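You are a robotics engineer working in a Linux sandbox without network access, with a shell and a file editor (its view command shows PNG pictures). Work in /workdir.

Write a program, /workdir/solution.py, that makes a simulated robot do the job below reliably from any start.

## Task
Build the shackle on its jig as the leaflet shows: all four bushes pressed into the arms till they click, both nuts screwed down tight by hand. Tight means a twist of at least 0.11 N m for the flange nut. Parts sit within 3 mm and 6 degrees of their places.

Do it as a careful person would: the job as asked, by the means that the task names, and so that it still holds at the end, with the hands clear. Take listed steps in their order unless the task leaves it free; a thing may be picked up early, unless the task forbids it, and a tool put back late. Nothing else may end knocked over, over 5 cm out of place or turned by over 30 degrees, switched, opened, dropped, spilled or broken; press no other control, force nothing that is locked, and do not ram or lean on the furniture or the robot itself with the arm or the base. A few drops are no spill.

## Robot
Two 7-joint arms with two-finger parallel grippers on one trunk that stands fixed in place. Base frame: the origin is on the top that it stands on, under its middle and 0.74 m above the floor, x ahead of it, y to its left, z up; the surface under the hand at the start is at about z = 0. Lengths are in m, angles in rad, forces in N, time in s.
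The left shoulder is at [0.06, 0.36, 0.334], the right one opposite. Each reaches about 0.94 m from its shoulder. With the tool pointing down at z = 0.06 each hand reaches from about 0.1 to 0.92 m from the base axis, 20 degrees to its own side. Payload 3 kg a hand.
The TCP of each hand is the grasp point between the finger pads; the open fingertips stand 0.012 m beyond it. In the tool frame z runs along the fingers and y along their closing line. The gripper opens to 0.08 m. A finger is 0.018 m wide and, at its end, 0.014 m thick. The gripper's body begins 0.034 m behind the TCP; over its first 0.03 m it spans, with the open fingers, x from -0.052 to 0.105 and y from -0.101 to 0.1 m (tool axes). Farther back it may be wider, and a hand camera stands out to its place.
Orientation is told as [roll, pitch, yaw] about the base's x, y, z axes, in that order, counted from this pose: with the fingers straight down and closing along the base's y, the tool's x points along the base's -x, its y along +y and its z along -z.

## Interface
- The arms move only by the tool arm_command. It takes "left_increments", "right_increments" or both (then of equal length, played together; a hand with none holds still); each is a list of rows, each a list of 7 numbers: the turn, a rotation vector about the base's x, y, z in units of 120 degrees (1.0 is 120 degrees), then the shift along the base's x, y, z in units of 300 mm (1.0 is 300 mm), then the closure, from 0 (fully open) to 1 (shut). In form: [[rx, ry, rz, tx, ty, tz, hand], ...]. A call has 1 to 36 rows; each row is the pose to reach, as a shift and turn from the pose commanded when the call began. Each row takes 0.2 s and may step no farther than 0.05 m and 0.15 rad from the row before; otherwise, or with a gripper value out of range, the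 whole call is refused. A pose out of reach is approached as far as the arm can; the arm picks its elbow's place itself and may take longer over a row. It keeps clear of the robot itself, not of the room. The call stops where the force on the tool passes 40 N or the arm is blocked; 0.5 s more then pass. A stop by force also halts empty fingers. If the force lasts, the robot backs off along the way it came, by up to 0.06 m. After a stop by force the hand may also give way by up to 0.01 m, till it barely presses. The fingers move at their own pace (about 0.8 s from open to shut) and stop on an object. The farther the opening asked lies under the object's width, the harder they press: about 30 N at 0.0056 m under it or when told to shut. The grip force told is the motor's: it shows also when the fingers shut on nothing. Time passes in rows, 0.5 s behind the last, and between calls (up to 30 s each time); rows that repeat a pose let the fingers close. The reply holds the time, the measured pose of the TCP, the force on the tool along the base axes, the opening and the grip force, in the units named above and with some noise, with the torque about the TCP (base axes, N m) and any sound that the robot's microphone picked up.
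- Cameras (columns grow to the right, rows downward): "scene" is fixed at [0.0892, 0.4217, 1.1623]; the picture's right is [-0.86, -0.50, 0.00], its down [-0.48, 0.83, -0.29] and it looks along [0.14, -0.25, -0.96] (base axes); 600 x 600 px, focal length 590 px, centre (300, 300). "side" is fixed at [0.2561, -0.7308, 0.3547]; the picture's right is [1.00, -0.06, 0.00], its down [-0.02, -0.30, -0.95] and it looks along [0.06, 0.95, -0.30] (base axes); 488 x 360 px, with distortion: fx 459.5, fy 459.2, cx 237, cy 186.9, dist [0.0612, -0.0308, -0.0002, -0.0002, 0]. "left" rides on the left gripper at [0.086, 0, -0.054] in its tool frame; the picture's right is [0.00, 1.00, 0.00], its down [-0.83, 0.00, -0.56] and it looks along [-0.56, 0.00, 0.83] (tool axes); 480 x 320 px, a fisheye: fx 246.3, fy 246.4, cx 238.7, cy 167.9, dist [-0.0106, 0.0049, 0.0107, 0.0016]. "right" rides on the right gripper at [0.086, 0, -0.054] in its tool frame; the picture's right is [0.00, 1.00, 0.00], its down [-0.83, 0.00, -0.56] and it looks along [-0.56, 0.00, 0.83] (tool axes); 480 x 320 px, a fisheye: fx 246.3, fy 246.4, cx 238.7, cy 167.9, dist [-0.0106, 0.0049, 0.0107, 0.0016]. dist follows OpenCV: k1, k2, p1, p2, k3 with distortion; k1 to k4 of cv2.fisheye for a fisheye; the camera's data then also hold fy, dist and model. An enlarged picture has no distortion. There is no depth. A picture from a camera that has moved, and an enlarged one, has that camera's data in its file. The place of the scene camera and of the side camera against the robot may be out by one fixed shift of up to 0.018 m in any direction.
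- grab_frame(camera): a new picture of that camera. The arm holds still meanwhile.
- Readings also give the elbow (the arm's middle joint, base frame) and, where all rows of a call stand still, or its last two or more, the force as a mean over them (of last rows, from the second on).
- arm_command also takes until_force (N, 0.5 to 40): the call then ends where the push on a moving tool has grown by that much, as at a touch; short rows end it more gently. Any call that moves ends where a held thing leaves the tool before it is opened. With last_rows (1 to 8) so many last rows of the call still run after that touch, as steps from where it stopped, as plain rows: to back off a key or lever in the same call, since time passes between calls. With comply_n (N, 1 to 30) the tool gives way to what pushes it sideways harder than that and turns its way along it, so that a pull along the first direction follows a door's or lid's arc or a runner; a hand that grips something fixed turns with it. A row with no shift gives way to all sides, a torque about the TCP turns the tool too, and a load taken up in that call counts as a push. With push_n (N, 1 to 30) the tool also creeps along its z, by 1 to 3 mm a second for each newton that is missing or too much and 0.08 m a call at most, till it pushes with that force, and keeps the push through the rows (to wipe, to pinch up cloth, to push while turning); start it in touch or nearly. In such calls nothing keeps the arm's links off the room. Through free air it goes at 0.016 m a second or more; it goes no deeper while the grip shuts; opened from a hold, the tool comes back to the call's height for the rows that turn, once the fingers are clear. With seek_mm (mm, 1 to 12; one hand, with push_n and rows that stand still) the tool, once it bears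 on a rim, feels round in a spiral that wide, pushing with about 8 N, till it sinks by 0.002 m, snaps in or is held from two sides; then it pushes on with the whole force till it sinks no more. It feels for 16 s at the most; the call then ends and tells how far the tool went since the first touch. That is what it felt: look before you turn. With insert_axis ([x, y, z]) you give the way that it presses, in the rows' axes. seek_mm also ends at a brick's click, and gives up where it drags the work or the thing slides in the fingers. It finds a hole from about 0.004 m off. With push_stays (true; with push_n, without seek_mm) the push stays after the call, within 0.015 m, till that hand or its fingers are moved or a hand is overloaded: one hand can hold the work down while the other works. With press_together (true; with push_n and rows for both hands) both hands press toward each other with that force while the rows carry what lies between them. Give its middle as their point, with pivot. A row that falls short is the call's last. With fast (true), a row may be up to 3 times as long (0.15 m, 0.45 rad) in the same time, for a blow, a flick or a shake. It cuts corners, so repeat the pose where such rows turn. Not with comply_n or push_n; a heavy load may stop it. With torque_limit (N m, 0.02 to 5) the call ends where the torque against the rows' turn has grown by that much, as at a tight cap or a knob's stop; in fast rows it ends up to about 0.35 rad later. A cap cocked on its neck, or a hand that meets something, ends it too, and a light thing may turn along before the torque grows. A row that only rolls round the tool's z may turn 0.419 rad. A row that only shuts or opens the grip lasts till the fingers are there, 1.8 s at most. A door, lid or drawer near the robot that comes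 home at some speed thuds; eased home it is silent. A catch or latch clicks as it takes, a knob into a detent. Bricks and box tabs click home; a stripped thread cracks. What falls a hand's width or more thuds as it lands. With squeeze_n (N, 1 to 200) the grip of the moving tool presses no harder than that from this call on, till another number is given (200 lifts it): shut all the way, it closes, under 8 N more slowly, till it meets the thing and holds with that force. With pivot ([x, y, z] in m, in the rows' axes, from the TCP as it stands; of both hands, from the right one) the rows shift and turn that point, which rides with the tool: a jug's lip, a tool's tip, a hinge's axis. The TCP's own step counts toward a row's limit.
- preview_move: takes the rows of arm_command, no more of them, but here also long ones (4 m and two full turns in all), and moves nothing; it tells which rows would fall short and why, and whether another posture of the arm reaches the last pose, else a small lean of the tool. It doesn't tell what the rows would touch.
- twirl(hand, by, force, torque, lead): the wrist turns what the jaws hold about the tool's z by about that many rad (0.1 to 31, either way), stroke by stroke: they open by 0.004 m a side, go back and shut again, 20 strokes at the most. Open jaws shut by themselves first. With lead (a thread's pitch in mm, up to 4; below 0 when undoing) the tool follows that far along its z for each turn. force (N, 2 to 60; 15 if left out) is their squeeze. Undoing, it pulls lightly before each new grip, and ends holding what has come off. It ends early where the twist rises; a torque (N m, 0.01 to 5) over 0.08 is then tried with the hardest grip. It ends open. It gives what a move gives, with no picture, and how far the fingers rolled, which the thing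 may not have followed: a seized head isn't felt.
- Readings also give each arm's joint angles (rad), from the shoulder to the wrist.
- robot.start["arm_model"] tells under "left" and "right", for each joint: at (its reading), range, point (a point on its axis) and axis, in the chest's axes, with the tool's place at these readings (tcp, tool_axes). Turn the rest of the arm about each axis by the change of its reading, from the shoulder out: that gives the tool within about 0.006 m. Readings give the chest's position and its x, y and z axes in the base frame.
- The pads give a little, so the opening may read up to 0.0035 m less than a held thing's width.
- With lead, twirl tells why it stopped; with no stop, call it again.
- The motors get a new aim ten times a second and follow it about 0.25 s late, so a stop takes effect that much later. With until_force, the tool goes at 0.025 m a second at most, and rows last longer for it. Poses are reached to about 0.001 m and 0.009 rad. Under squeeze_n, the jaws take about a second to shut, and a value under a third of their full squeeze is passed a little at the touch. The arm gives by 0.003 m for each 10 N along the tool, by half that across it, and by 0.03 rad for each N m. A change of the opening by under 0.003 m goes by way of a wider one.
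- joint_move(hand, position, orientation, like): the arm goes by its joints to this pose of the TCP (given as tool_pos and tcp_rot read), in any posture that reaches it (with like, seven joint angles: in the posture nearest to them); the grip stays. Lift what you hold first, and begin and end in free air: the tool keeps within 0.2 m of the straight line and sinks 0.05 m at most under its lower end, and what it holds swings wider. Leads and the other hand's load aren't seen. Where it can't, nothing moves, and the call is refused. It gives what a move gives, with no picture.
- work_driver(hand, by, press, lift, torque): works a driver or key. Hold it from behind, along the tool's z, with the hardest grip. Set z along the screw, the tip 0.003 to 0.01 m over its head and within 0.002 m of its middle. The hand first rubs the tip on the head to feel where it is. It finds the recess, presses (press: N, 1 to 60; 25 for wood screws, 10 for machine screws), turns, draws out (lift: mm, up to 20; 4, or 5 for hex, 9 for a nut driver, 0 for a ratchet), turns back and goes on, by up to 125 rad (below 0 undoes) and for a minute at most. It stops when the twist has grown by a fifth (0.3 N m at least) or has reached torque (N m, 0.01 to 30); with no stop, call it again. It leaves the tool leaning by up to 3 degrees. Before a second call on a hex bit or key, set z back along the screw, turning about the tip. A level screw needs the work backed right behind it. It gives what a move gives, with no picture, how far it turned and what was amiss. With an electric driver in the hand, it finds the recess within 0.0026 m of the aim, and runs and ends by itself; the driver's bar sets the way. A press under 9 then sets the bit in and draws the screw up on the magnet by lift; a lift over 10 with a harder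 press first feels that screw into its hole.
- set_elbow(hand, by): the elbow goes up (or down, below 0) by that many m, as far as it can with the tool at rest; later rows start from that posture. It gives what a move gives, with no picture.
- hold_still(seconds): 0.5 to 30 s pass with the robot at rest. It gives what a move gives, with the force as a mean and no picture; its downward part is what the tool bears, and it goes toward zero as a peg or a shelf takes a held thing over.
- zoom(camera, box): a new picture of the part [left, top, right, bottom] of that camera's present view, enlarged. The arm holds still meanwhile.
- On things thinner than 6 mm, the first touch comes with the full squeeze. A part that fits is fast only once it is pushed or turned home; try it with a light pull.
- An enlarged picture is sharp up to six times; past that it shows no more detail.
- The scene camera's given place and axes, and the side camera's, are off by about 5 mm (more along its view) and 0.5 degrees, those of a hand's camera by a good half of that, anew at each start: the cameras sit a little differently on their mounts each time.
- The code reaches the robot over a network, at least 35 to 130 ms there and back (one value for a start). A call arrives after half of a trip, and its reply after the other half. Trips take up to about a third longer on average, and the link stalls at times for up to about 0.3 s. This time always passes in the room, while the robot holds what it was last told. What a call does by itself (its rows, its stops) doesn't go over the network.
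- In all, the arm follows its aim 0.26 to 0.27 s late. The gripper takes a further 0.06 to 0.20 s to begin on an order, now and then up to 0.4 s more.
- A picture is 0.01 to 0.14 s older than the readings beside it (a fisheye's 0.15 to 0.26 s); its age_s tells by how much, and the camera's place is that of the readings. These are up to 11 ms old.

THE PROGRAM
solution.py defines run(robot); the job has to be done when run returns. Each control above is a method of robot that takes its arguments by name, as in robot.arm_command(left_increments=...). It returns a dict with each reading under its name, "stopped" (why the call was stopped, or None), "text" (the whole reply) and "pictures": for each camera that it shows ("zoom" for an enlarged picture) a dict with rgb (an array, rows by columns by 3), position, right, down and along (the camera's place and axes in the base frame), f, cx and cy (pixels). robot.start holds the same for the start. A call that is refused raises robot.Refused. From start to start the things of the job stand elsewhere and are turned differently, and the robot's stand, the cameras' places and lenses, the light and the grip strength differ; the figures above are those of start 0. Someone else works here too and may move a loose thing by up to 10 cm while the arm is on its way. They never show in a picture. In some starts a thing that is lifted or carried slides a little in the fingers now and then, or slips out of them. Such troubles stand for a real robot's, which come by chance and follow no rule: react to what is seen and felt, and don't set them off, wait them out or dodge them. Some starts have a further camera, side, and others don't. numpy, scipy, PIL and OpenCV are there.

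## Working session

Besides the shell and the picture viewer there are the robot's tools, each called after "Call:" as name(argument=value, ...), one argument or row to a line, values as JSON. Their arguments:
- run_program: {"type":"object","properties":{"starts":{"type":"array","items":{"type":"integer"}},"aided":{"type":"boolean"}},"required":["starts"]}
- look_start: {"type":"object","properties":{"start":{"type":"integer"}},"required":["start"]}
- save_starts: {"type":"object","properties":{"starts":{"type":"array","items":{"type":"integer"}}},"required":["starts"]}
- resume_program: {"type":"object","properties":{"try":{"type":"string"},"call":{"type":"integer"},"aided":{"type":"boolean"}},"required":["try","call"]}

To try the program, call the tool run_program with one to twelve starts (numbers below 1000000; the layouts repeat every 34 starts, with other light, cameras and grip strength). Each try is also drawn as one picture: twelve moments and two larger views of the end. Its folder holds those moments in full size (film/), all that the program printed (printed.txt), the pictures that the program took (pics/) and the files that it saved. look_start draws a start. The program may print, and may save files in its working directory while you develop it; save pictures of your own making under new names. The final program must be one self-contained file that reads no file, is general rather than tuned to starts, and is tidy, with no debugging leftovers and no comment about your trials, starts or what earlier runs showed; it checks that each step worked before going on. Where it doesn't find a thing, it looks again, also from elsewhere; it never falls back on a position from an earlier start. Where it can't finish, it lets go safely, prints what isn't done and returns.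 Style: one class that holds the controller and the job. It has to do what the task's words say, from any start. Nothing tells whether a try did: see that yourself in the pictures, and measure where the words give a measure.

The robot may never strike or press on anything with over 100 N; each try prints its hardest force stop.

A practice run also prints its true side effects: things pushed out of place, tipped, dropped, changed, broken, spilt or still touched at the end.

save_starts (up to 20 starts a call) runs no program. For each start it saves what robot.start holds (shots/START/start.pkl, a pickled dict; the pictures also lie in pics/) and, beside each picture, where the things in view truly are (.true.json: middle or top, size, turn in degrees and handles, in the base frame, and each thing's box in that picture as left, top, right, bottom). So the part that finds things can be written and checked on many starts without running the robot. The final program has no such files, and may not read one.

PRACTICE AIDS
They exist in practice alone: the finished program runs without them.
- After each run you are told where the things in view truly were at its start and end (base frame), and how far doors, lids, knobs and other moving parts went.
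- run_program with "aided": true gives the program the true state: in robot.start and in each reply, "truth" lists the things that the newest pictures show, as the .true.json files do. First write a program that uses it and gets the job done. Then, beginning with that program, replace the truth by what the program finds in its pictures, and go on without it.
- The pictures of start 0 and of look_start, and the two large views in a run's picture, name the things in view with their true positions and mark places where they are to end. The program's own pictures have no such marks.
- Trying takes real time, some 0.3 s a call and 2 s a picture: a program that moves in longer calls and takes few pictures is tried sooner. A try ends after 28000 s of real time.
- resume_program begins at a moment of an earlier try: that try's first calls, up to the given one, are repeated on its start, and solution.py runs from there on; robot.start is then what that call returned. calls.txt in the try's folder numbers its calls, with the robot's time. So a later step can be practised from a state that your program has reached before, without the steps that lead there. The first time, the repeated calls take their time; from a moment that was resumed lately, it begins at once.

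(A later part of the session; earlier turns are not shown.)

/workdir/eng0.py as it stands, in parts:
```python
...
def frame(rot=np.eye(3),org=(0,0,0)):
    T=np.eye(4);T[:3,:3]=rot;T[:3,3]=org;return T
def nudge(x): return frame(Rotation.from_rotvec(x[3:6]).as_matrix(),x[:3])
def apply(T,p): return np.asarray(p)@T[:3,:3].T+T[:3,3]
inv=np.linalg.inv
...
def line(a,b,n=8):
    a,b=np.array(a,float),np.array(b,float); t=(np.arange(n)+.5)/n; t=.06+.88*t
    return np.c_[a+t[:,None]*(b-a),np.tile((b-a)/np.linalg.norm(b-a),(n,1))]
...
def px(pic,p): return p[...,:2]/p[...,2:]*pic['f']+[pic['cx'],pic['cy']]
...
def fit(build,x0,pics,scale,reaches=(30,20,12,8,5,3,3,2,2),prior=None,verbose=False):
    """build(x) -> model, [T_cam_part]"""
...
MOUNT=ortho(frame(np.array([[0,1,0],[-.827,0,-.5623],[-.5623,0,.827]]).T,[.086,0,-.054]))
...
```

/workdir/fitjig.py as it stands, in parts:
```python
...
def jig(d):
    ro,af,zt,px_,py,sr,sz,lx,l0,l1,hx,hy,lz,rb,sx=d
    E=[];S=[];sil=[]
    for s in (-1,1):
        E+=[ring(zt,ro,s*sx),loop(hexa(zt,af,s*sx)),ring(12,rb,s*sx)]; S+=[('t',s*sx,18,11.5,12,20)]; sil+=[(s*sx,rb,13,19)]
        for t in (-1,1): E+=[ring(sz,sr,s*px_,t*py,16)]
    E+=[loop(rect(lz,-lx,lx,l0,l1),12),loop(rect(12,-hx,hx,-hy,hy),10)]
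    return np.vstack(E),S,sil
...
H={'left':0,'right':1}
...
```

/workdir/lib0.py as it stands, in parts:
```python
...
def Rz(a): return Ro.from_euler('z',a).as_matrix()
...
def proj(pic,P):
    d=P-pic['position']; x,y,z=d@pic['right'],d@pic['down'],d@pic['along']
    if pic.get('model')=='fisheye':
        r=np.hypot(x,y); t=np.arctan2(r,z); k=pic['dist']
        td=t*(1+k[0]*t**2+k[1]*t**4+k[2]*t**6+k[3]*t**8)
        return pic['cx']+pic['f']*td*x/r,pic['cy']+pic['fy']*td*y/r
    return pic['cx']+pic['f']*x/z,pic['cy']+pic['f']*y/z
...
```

View /workdir/v/a.png

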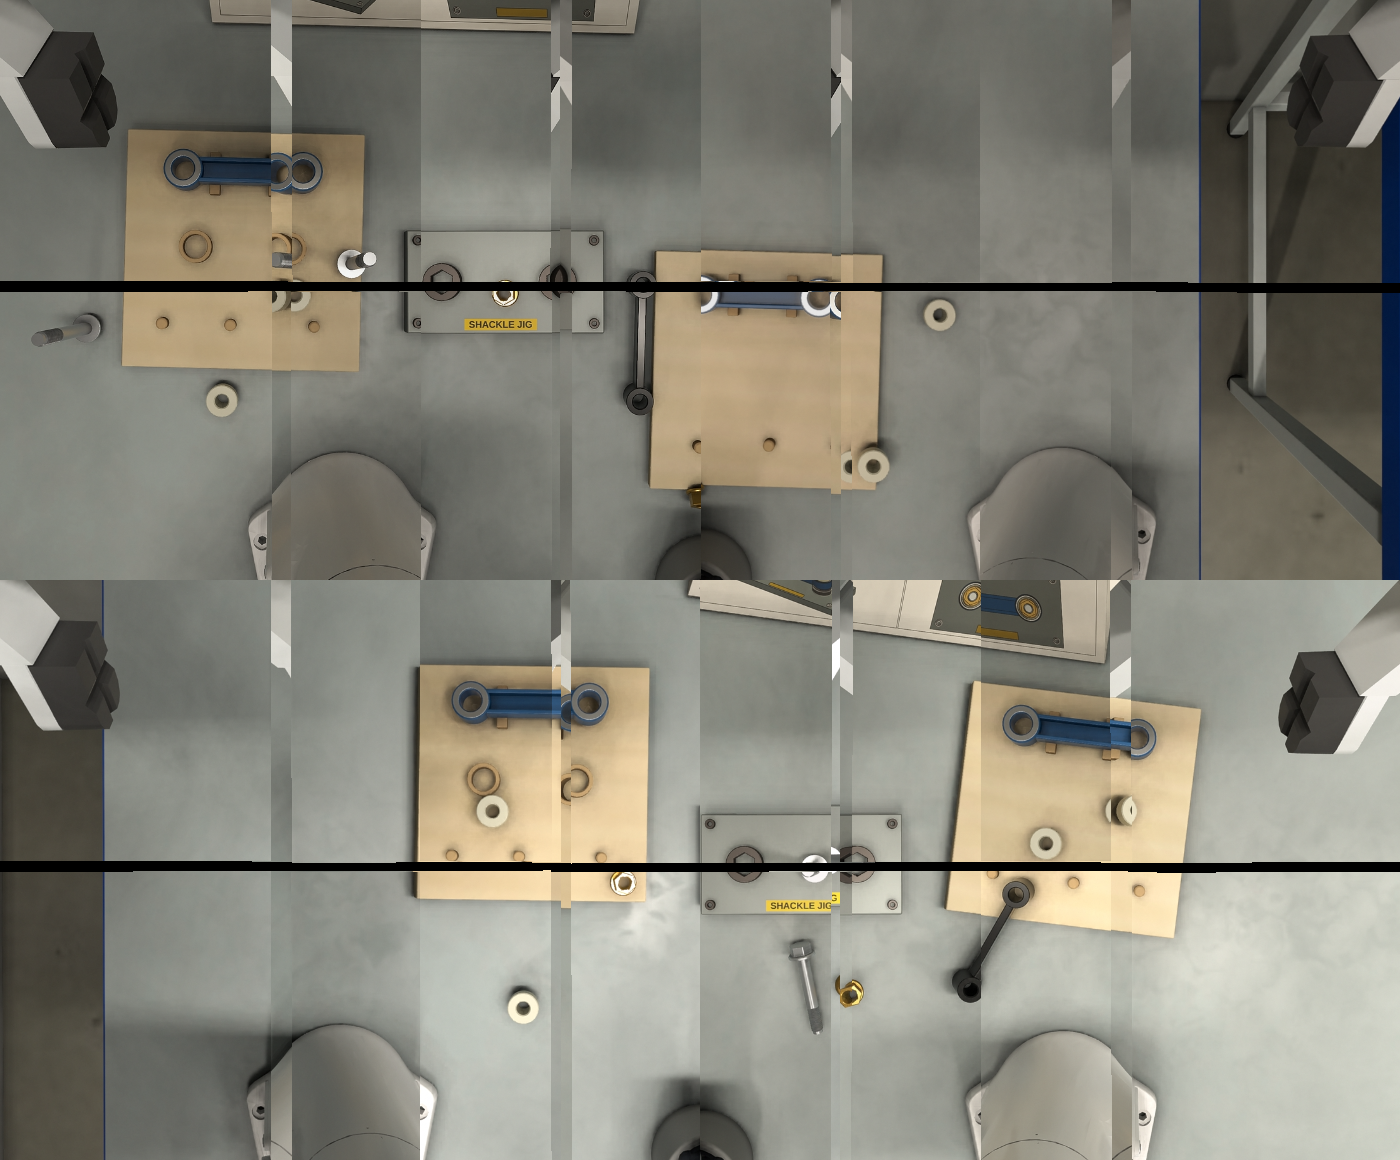

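```bash
cd /workdir; python3 - <<'E'
import pickle,cv2,numpy as np
from lib0 import proj
ims=[]
for s in (0,2,9):
    d=pickle.load(open(f'shots/{s}/start.pkl','rb')); p=d['pictures']['side']; im=p['rgb'][:,:,::-1].copy()
    im=cv2.resize(im,None,fx=1.5,fy=1.5)
    for x in (-.1,-.05,0,.05,.1):
        for z in np.arange(0,.5,.05):
            u,v=proj(p,np.array([x,0,z])); cv2.circle(im,(int(u*1.5),int(v*1.5)),2,(0,255,0) if x else (0,0,255),-1)
    ims.append(im[:,:400])
cv2.imwrite('v/a.png',np.hstack(ims))
E
cat >> fitjig.py <<'E'
print()
dd=x[20:].copy(); allp=pics
for sel in ([0,3,6,9],[0,6],[15,18,21,24],[15,21],[3,9,12]):
    pics=[allp[i] for i in sel]; k=H[pics[0]['hand']]*10
    y=fit(lambda y:(jig(dd),[inv(z['tool']@MOUNT@nudge(y[4:10]))@frame(Rz(y[3]),y[:3]) for z in pics]),x0[:10],pics,sc[:10],reaches=(25,15,10,6,4,3,2,2))
    tcp=lambda y: apply(MOUNT@nudge(y[4:10]),apply(inv(MOUNT),[[0,0,0],[0,0,.1]]))
    print(sel,(y-x[k:k+10])[:3]*1000,np.degrees(y[3]-x[k+3]).round(2),((tcp(y)-tcp(x[k:k+10]))*1000).ravel())
E
python3 fitjig.py | tail -5; python3 - <<'E'
import pickle,cv2,numpy as np
from lib0 import proj
ims=[]
for s in (0,2,9):
    d=pickle.load(open(f'/workdir/shots/{s}/start.pkl','rb')); p=d['pictures']['side']; im=p['rgb'][:,:,::-1].copy()
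    im=cv2.resize(im,None,fx=1.5,fy=1.5)
    for x in (-.1,-.05,0,.05,.1):
        for z in np.arange(0,.5,.05):
            u,v=proj(p,np.array([x,0,z])); cv2.circle(im,(int(u*1.5),int(v*1.5)),2,(0,255,0) if x else (0,0,255),-1)
    ims.append(im[:,:400])
cv2.imwrite('/workdir/v/a.png',np.hstack(ims))
E
```

```text
[0, 3, 6, 9] [ 0.09 -0.04  0.15] -0.36 [ 0.45 -0.05  0.3   0.2   0.13  0.3 ]
[0, 6] [-0.02  0.01  0.15] -0.42 [-0.13 -0.58  0.34 -0.09 -0.14  0.34]
[15, 18, 21, 24] [-0.04 -0.05 -0.1 ] 0.26 [-0.05 -0.4   0.04  0.04 -0.36  0.04]
[15, 21] [-0.19  0.05 -0.13] 0.44 [-0.77 -0.58  0.21 -0.49 -0.56  0.21]
[3, 9, 12] [0.09 0.   0.11] -0.18 [ 0.04 -0.36 -0.27  0.1  -0.06 -0.27]
```

View /workdir/v/a.png

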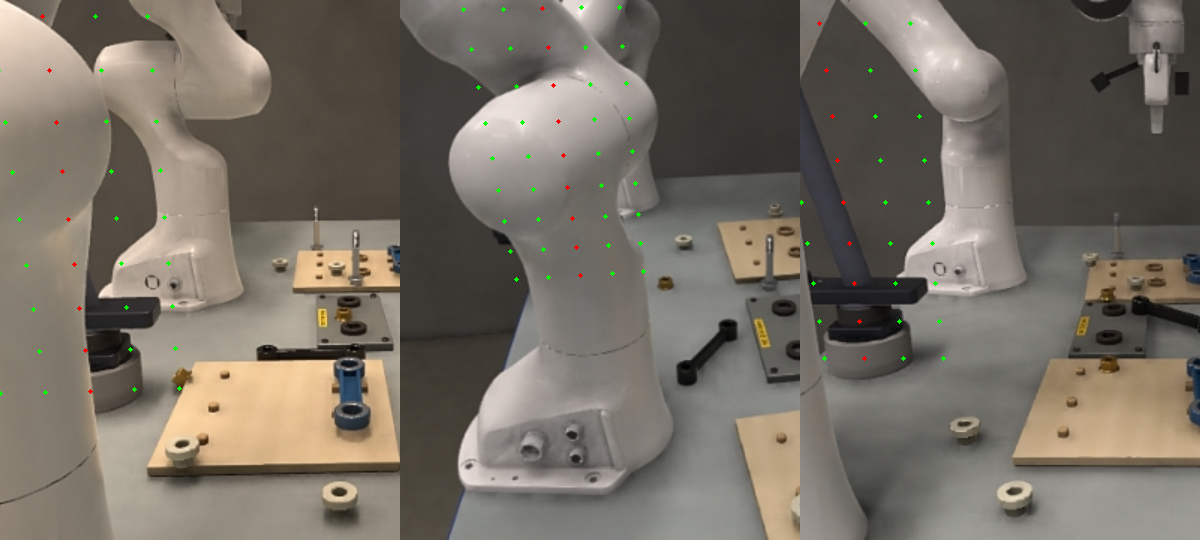

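```bash
cd /workdir; cat > tru.py <<'E'
import json,glob
def truth(s):
    T={}
    for k in (s%34,s%34+34):
      for f in glob.glob(f'/workdir/shots/{k}/pics/*.true.json'):
        for t in json.load(open(f))['things']:
            if not any(n==t['name'] and sum(abs(a-b) for a,b in zip(c,t['centre']))<.005 for n,c in T): T[(t['name'],tuple(t['centre']))]=t
    return list(T.values())
E
python3 - <<'E'
from eng0 import *
from tru import truth
import pickle
ims=[]
for s,name,h in ((20,'bolt kit board',.02),(20,'spacer kit board',.02),(6,'spacer kit board',.02),(1,'leaflet',0)):
    t=[t for t in truth(s) if t['name']==name][0]; P=frame(Rz(np.radians(t['yaw']+90)),[*t['centre'][:2],0])
    L=[z for z in pickle.load(open(f'runs/009_start{s}/log.pkl','rb')) if z['tag']=='survey']
    k=.000625 if h else .00125
    X,Y=np.meshgrid((200-np.arange(400))*k,(200-np.arange(400))*k,indexing='ij'); W=apply(P,np.stack([X,Y,0*X+h],-1))
    out=np.zeros(X.shape+(3,),'u1')
    for z in sorted(L,key=lambda z:-abs(z['tool'][1,3]-P[1,3])):
        uv=px(z,apply(inv(z['tool']@MOUNT),W)).astype('f4'); m=((uv>0)&(uv<479)).all(-1); out[m]=cv2.remap(z['rgb'],uv[...,0],uv[...,1],1)[m]
    out=out[:,:,::-1].copy(); ov=out.copy()
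    for g in range(8,400,32): cv2.line(ov,(g,0),(g,400),(0,0,255) if g==200 else (0,255,0),1); cv2.line(ov,(0,g),(400,g),(0,0,255) if g==200 else (0,255,0),1)
    ims.append(cv2.addWeighted(out,.8,ov,.2,0))
cv2.imwrite('v/a.png',np.hstack(ims))
E
```

```text
(no output)
```

View /workdir/v/a.png

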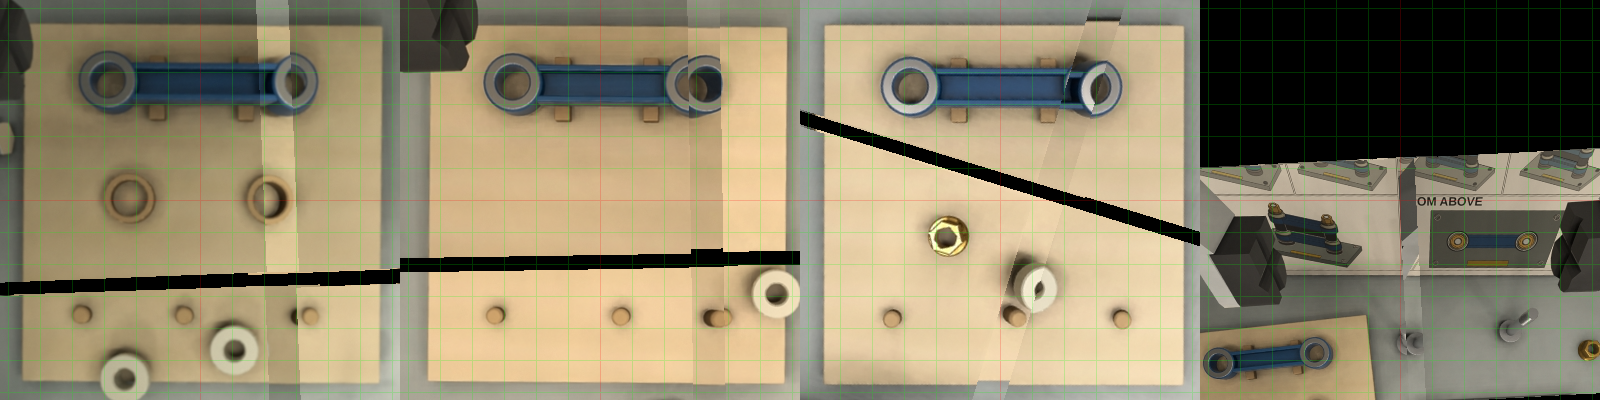

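```bash
cd /workdir && ls && cat mo0.py && cat eng0.py
```

```text
cal.npy
cal_left.npy
eng0.py
fitjig.py
fitparts.py
lib0.py
mo0.py
mont.py
mos.py
mt.py
pics
runs
shots
solution.py
src
start0
tab.py
tru.py
v
import numpy as np, cv2, pickle, time
from scipy.spatial.transform import Rotation
MM=1e-3
inv=np.linalg.inv
def frame(rot=np.eye(3),org=(0,0,0)):
    T=np.eye(4);T[:3,:3]=rot;T[:3,3]=org;return T
def shift(x=0,y=0,z=0): return frame(org=(x,y,z))
def turn(ax,a): return frame(Rotation.from_euler(ax,a).as_matrix())
def apply(T,p): return np.asarray(p)@T[:3,:3].T+T[:3,3]
DOWN=frame(np.diag([-1.,1,-1]))
MOUNT=shift(.086,0,-.054)@turn('y',-0.597)@turn('z',np.pi/2)
def tool(p,yaw=0,pitch=0): return shift(*p)@turn('z',yaw)@turn('y',pitch)@DOWN
rad=np.radians
class D:
    def __init__(s,robot):
        s.r=robot; s.last=robot.start; s.g={'left':0,'right':0}; s.log=[]
        try:
            s.arm={h:{k:np.array(v) for k,v in m.items()} for h,m in robot.start['arm_model'].items()}
            s.lens={h:robot.start['pictures'][h] for h in s.g}
        except KeyError:
            print('no model',robot.start.keys()); raise
        s.chest=np.array(s.last['chest position']); s.mount={h:MOUNT for h in s.g}
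    def pose(s,h): return frame(Rotation.from_euler('xyz',s.last[h+'_tcp_rot']).as_matrix(),s.last[h+'_tool_pos'])@DOWN
    def chain(s,h,q):
        m=s.arm[h]; n=len(q); R=np.tile(np.eye(3),(n,1,1)); t=np.tile(s.chest,(n,1)); P=np.zeros((n,7,3)); A=P.copy()
        for i in range(7):
            P[:,i]=R@m['point'][i]+t; A[:,i]=R@m['axis'][i]
            R=R@Rotation.from_rotvec(np.outer(q[:,i]-m['at'][i],m['axis'][i])).as_matrix(); t=P[:,i]-R@m['point'][i]
        T=np.tile(np.eye(4),(n,1,1)); T[:,:3,:3]=R@m['tool_axes'].T; T[:,:3,3]=R@m['tcp']+t
        return P,A,T
    def solve(s,h,G,q,it=50):
        lo,hi=(s.arm[h]['range']+[.05,-.05]).T; q=q.copy()
        for k in range(it):
            P,A,T=s.chain(h,q)
            e=np.c_[G[:,:3,3]-T[:,:3,3],.2*Rotation.from_matrix(G[:,:3,:3]@T[:,:3,:3].transpose(0,2,1)).as_rotvec()]
            J=np.concatenate([np.cross(A,T[:,None,:3,3]-P),.2*A],2).transpose(0,2,1)
            pull=-.1*q*[0,0,1,0,.3,0,0]*(k<it-12)
            for _ in range(2):
                dq=pull+(J.transpose(0,2,1)@np.linalg.solve(J@J.transpose(0,2,1)+2e-4*np.eye(6),e[...,None]-J@pull[...,None]))[...,0]
                J=J*~(((q>=hi)&(dq>0))|((q<=lo)&(dq<0)))[:,None]
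            q=np.clip(q+dq*np.minimum(1,.4/(np.abs(dq).max(1,keepdims=True)+1e-9)),lo,hi)
        return q,np.linalg.norm(e,axis=1)<5e-4
    def ik(s,h,G):
        b=s.arm[h]['point'][0]; d=G[:3,3]-.15*G[:3,2]-b; q1=np.arctan2(d[1],d[0])*s.arm[h]['axis'][0][2]
        q=np.array([[q1,.3,0,2.2,0,.7,q7] for q7 in (-2.8,-.8,1.2)])
        q,ok=s.solve(h,np.array([G]*3),q)
        if not ok.any(): return None
        q=q[ok]; return q[np.argmin(np.abs(q[:,2])+.3*np.abs(q[:,4]))]
    def rows(s,h,path,step=.048,ang=.14):
        T0=s.pose(h); prev=T0; out=[]; last=np.zeros(3)
        for T in path:
            rv=Rotation.from_matrix(T[:3,:3]@prev[:3,:3].T).as_rotvec(); d=T[:3,3]-prev[:3,3]
            n=max(1,int(np.ceil(max(np.linalg.norm(d)/step,np.linalg.norm(rv)/ang))))
            for k in range(1,n+1):
                r=(Rotation.from_rotvec(rv*k/n)*Rotation.from_matrix(prev[:3,:3]@T0[:3,:3].T)).as_rotvec()
                out.append([*map(float,r/rad(120)),*map(float,(prev[:3,3]+d*k/n-T0[:3,3])/.3),float(s.g[h])])
            prev=T
        return out
    def glide(s,h,path,step=.048,hold=0,**kw):
        rows=s.rows(h,path,step); rows+=[rows[-1]]*hold
        if len(rows)>36:
            k=len(path)//2; s.glide(h,path[:k],step,**kw); return s.glide(h,path[k:],step,hold,**kw)
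        s.last=s.r.arm_command(**{h+'_increments':rows},**kw)
        for k,v in s.last.items():
            if 'out of reach' in k: print('SHORT',v)
        return s.last
    def travel(s,h,G,z=0.2,hold=1):
        T=s.pose(h)
        if T[2,3]<z-.02: s.glide(h,[shift(z=z-T[2,3])@T])
        H=shift(z=max(0,z-G[2,3]))@G; q=s.ik(h,G)
        if q is None: print('no ik',G[:3,3]); return False
        q=s.solve(h,H[None],q[None])[0][0]; q0=np.array(s.last[h+'_joint angles'])
        n=int(np.abs(q-q0).max()/.3)+1
        path=s.chain(h,np.linspace(q0,q,n+1)[1:])[2]; path[:,2,3]=np.maximum(path[:,2,3],z); path[-1]=H
        s.glide(h,list(path)+[G],hold=hold)
        e=np.linalg.norm(s.pose(h)[:3,3]-G[:3,3])
        if e>.003 or s.last['stopped']: print('off',e,s.last['stopped'],np.round(s.solve(h,G[None],q[None])[0][0],2),s.last[h+'_joint angles'])
        return True
    def look(s,h,P,r,tag=''):
        C=s.pose(h)@s.mount[h]; x,y,z=apply(inv(C),P); L=s.lens[h]
        rr=np.hypot(x,y)+1e-9; t=np.arctan2(rr,z); u,v=L['cx']+L['f']*t*x/rr,L['cy']+L['f']*t*y/rr
        half=max(8,L['f']*r/np.linalg.norm([x,y,z])); u=np.clip(u,half,480-half); v=np.clip(v,half,320-half)
        rep=s.r.zoom(camera=h,box=[int(u-half),int(v-half),int(u+half),int(v+half)])
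        z=rep['pictures']['zoom']; z.update(tool=s.pose(h),tools={k:s.pose(k) for k in s.g},tag=tag,hand=h,truth=rep.get('truth'),width=s.last[h+'_gripper_width']); s.log.append(z); return z
def view(P,yaw,pitch,dist,off=0.0):
    T=tool((0,0,0),rad(yaw),rad(pitch)); c=apply(T@MOUNT,[0,-dist*np.sin(off),dist*np.cos(off)])
    return shift(*(np.array(P)-c))@T
import numpy as np, cv2
from scipy.spatial.transform import Rotation
MM=1e-3
def frame(rot=np.eye(3),org=(0,0,0)):
    T=np.eye(4);T[:3,:3]=rot;T[:3,3]=org;return T
def nudge(x): return frame(Rotation.from_rotvec(x[3:6]).as_matrix(),x[:3])
def apply(T,p): return np.asarray(p)@T[:3,:3].T+T[:3,3]
inv=np.linalg.inv
def ring(z,r,x=0,y=0,n=48):
    a=np.arange(n)*2*np.pi/n; c,s=np.cos(a),np.sin(a)
    return np.c_[x+r*c,y+r*s,z+0*a,-s,c,0*a]
def line(a,b,n=8):
    a,b=np.array(a,float),np.array(b,float); t=(np.arange(n)+.5)/n; t=.06+.88*t
    return np.c_[a+t[:,None]*(b-a),np.tile((b-a)/np.linalg.norm(b-a),(n,1))]
def loop(c,n=8): return np.vstack([line(c[i-1],c[i],n) for i in range(len(c))])
def hexa(z,af,x=0,ph=np.pi/6):
    a=ph+np.arange(6)*np.pi/3; r=af/np.sqrt(3); return np.c_[x+r*np.cos(a),r*np.sin(a),z+0*a]
def rect(z,x0,x1,y0,y1): return np.array([[x0,y0,z],[x1,y0,z],[x1,y1,z],[x0,y1,z]],float)
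def px(pic,p): return p[...,:2]/p[...,2:]*pic['f']+[pic['cx'],pic['cy']]
def grads(pic,sig=1.0):
    if 'g' not in pic:
        im=cv2.GaussianBlur(np.log(pic['rgb'].astype('f4')+25),(0,0),sig)
        pic['g']=(cv2.Sobel(im,cv2.CV_32F,1,0)/8,cv2.Sobel(im,cv2.CV_32F,0,1)/8)
    return pic['g']
def inside(sol,p,e=0.35):
    m=np.zeros(p.shape[:-1],bool)
    for s in sol:
        if s[0]=='t':
            _,x,ro,ri,z0,z1=s; r=np.hypot(p[...,0]-x,p[...,1]); m|=(r<ro-e)&((r>ri+e)|(ri==0))&(p[...,2]>z0+e)&(p[...,2]<z1-e)
        else:
            m|=np.all((p>np.array(s[1])+e)&(p<np.array(s[2])-e),-1)
    return m
ST=np.r_[0.6:20:0.7,20:110:2]
def outline(model,T):
    edges,sol,sil=model; eye=inv(T)[:3,3]/MM; E=[edges]
    for x,r,z0,z1 in sil:
        d=eye[:2]-[x,0]; b=np.arctan2(d[1],d[0]); c=np.arccos(min(1,r/np.linalg.norm(d)))
        for a in (b+c,b-c): E.append(line([x+r*np.cos(a),r*np.sin(a),z0],[x+r*np.cos(a),r*np.sin(a),z1],(30 if z1-z0>40 else 5)))
    return np.vstack(E),eye
def visible(model,T):
    E,eye=outline(model,T); d=eye-E[:,:3]; d/=np.linalg.norm(d,axis=1)[:,None]
    return ~inside(model[1],E[:,None,:3]+ST[:,None]*d[:,None]).any(1)
def match(pic,T,E,R):
    P=apply(T,E[:,:3]*MM); uv=px(pic,P); t=px(pic,P+1e-4*E[:,3:]@T[:3,:3].T)-uv; t/=np.linalg.norm(t,axis=1)[:,None]+1e-12
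    n=np.c_[-t[:,1],t[:,0]]; o=np.arange(-R,R+.1,.5)
    S=(uv[:,None]+o[:,None]*n[:,None]).astype('f4')
    gx,gy=[cv2.remap(g,S[...,0],S[...,1],cv2.INTER_LINEAR) for g in grads(pic)]
    a=np.linalg.norm(gx*n[:,None,:1]+gy*n[:,None,1:],axis=-1)-np.linalg.norm(gx*t[:,None,:1]+gy*t[:,None,1:],axis=-1)
    a=np.maximum(a,0); pk=np.zeros_like(a); pk[:,1:-1]=a[:,1:-1]*((a[:,1:-1]>=a[:,:-2])&(a[:,1:-1]>a[:,2:]))
    s=pk/(pk+0.03)*np.exp(-(o/R)**2); k=np.clip(s.argmax(1),1,len(o)-2); i=np.arange(len(k))
    l,c,r=a[i,k-1],a[i,k],a[i,k+1]; off=o[k]+.5*np.clip(.5*(l-r)/np.minimum(l-2*c+r,-1e-9),-.5,.5)
    return n,(n*uv).sum(1)+off,s[i,k],off
def fit(build,x0,pics,scale,reaches=(30,20,12,8,5,3,3,2,2),prior=None,verbose=False):
    """build(x) -> model, [T_cam_part]"""
    x=np.array(x0,float); scale=np.array(scale,float)
    for R in reaches:
        m,Ts=build(x); M=[]
        for pic,T in zip(pics,Ts):
            v=visible(m,T); E=outline(m,T)[0][v]; M.append((v,)+match(pic,T,E,R))
        def res(x):
            m,Ts=build(x)
            return np.concatenate([(px(p,apply(T,outline(m,T)[0][k[0],:3]*MM))*k[1]).sum(1)-k[2] for p,T,k in zip(pics,Ts,M)])
        w0=np.concatenate([k[3] for k in M]); r=res(x)
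        J=np.stack([(res(x+1e-3*scale[i]*np.eye(len(x))[i])-r)/1e-3 for i in range(len(x))],1)
        d=np.zeros(len(x))
        for c in (R,R/2,R/3,R/3):
            w=w0/(1+((r+J@d)/c)**2)**2
            d=-np.linalg.solve(J.T@(w[:,None]*J)+np.eye(len(x))*R,J.T@(w*r)+R*(x-x0)/scale)
        x=x+d*scale
    r=r+J@d
    if verbose: print('rms',np.sqrt((w*r*r).sum()/w.sum()).round(3),'score',w0.mean().round(3),[k[3].mean().round(2) for k in M])
    return x
def draw(pic,m,T,S=480,g=0.7):
    im=(255*(pic['rgb'][:,:,::-1]/255.)**g).astype('u1').copy(); k=S/im.shape[0]; im=cv2.resize(im,None,fx=k,fy=k,interpolation=cv2.INTER_CUBIC)
    E=outline(m,T)[0][visible(m,T)]
    for u,v in (px(pic,apply(T,E[:,:3]*MM))+.5)*k-.5:
        if abs(u)<5000 and abs(v)<5000: cv2.circle(im,(int(u*16),int(v*16)),16,(0,255,0),-1,cv2.LINE_AA,4)
    return im
def campose(z): return frame(np.c_[z['right'],z['down'],z['along']],z['position'])
def ortho(T):
    U,_,V=np.linalg.svd(T[:3,:3]); return frame(U@V,T[:3,3])
MOUNT=ortho(frame(np.array([[0,1,0],[-.827,0,-.5623],[-.5623,0,.827]]).T,[.086,0,-.054]))
def Rz(a): return Rotation.from_euler('z',a).as_matrix()
```

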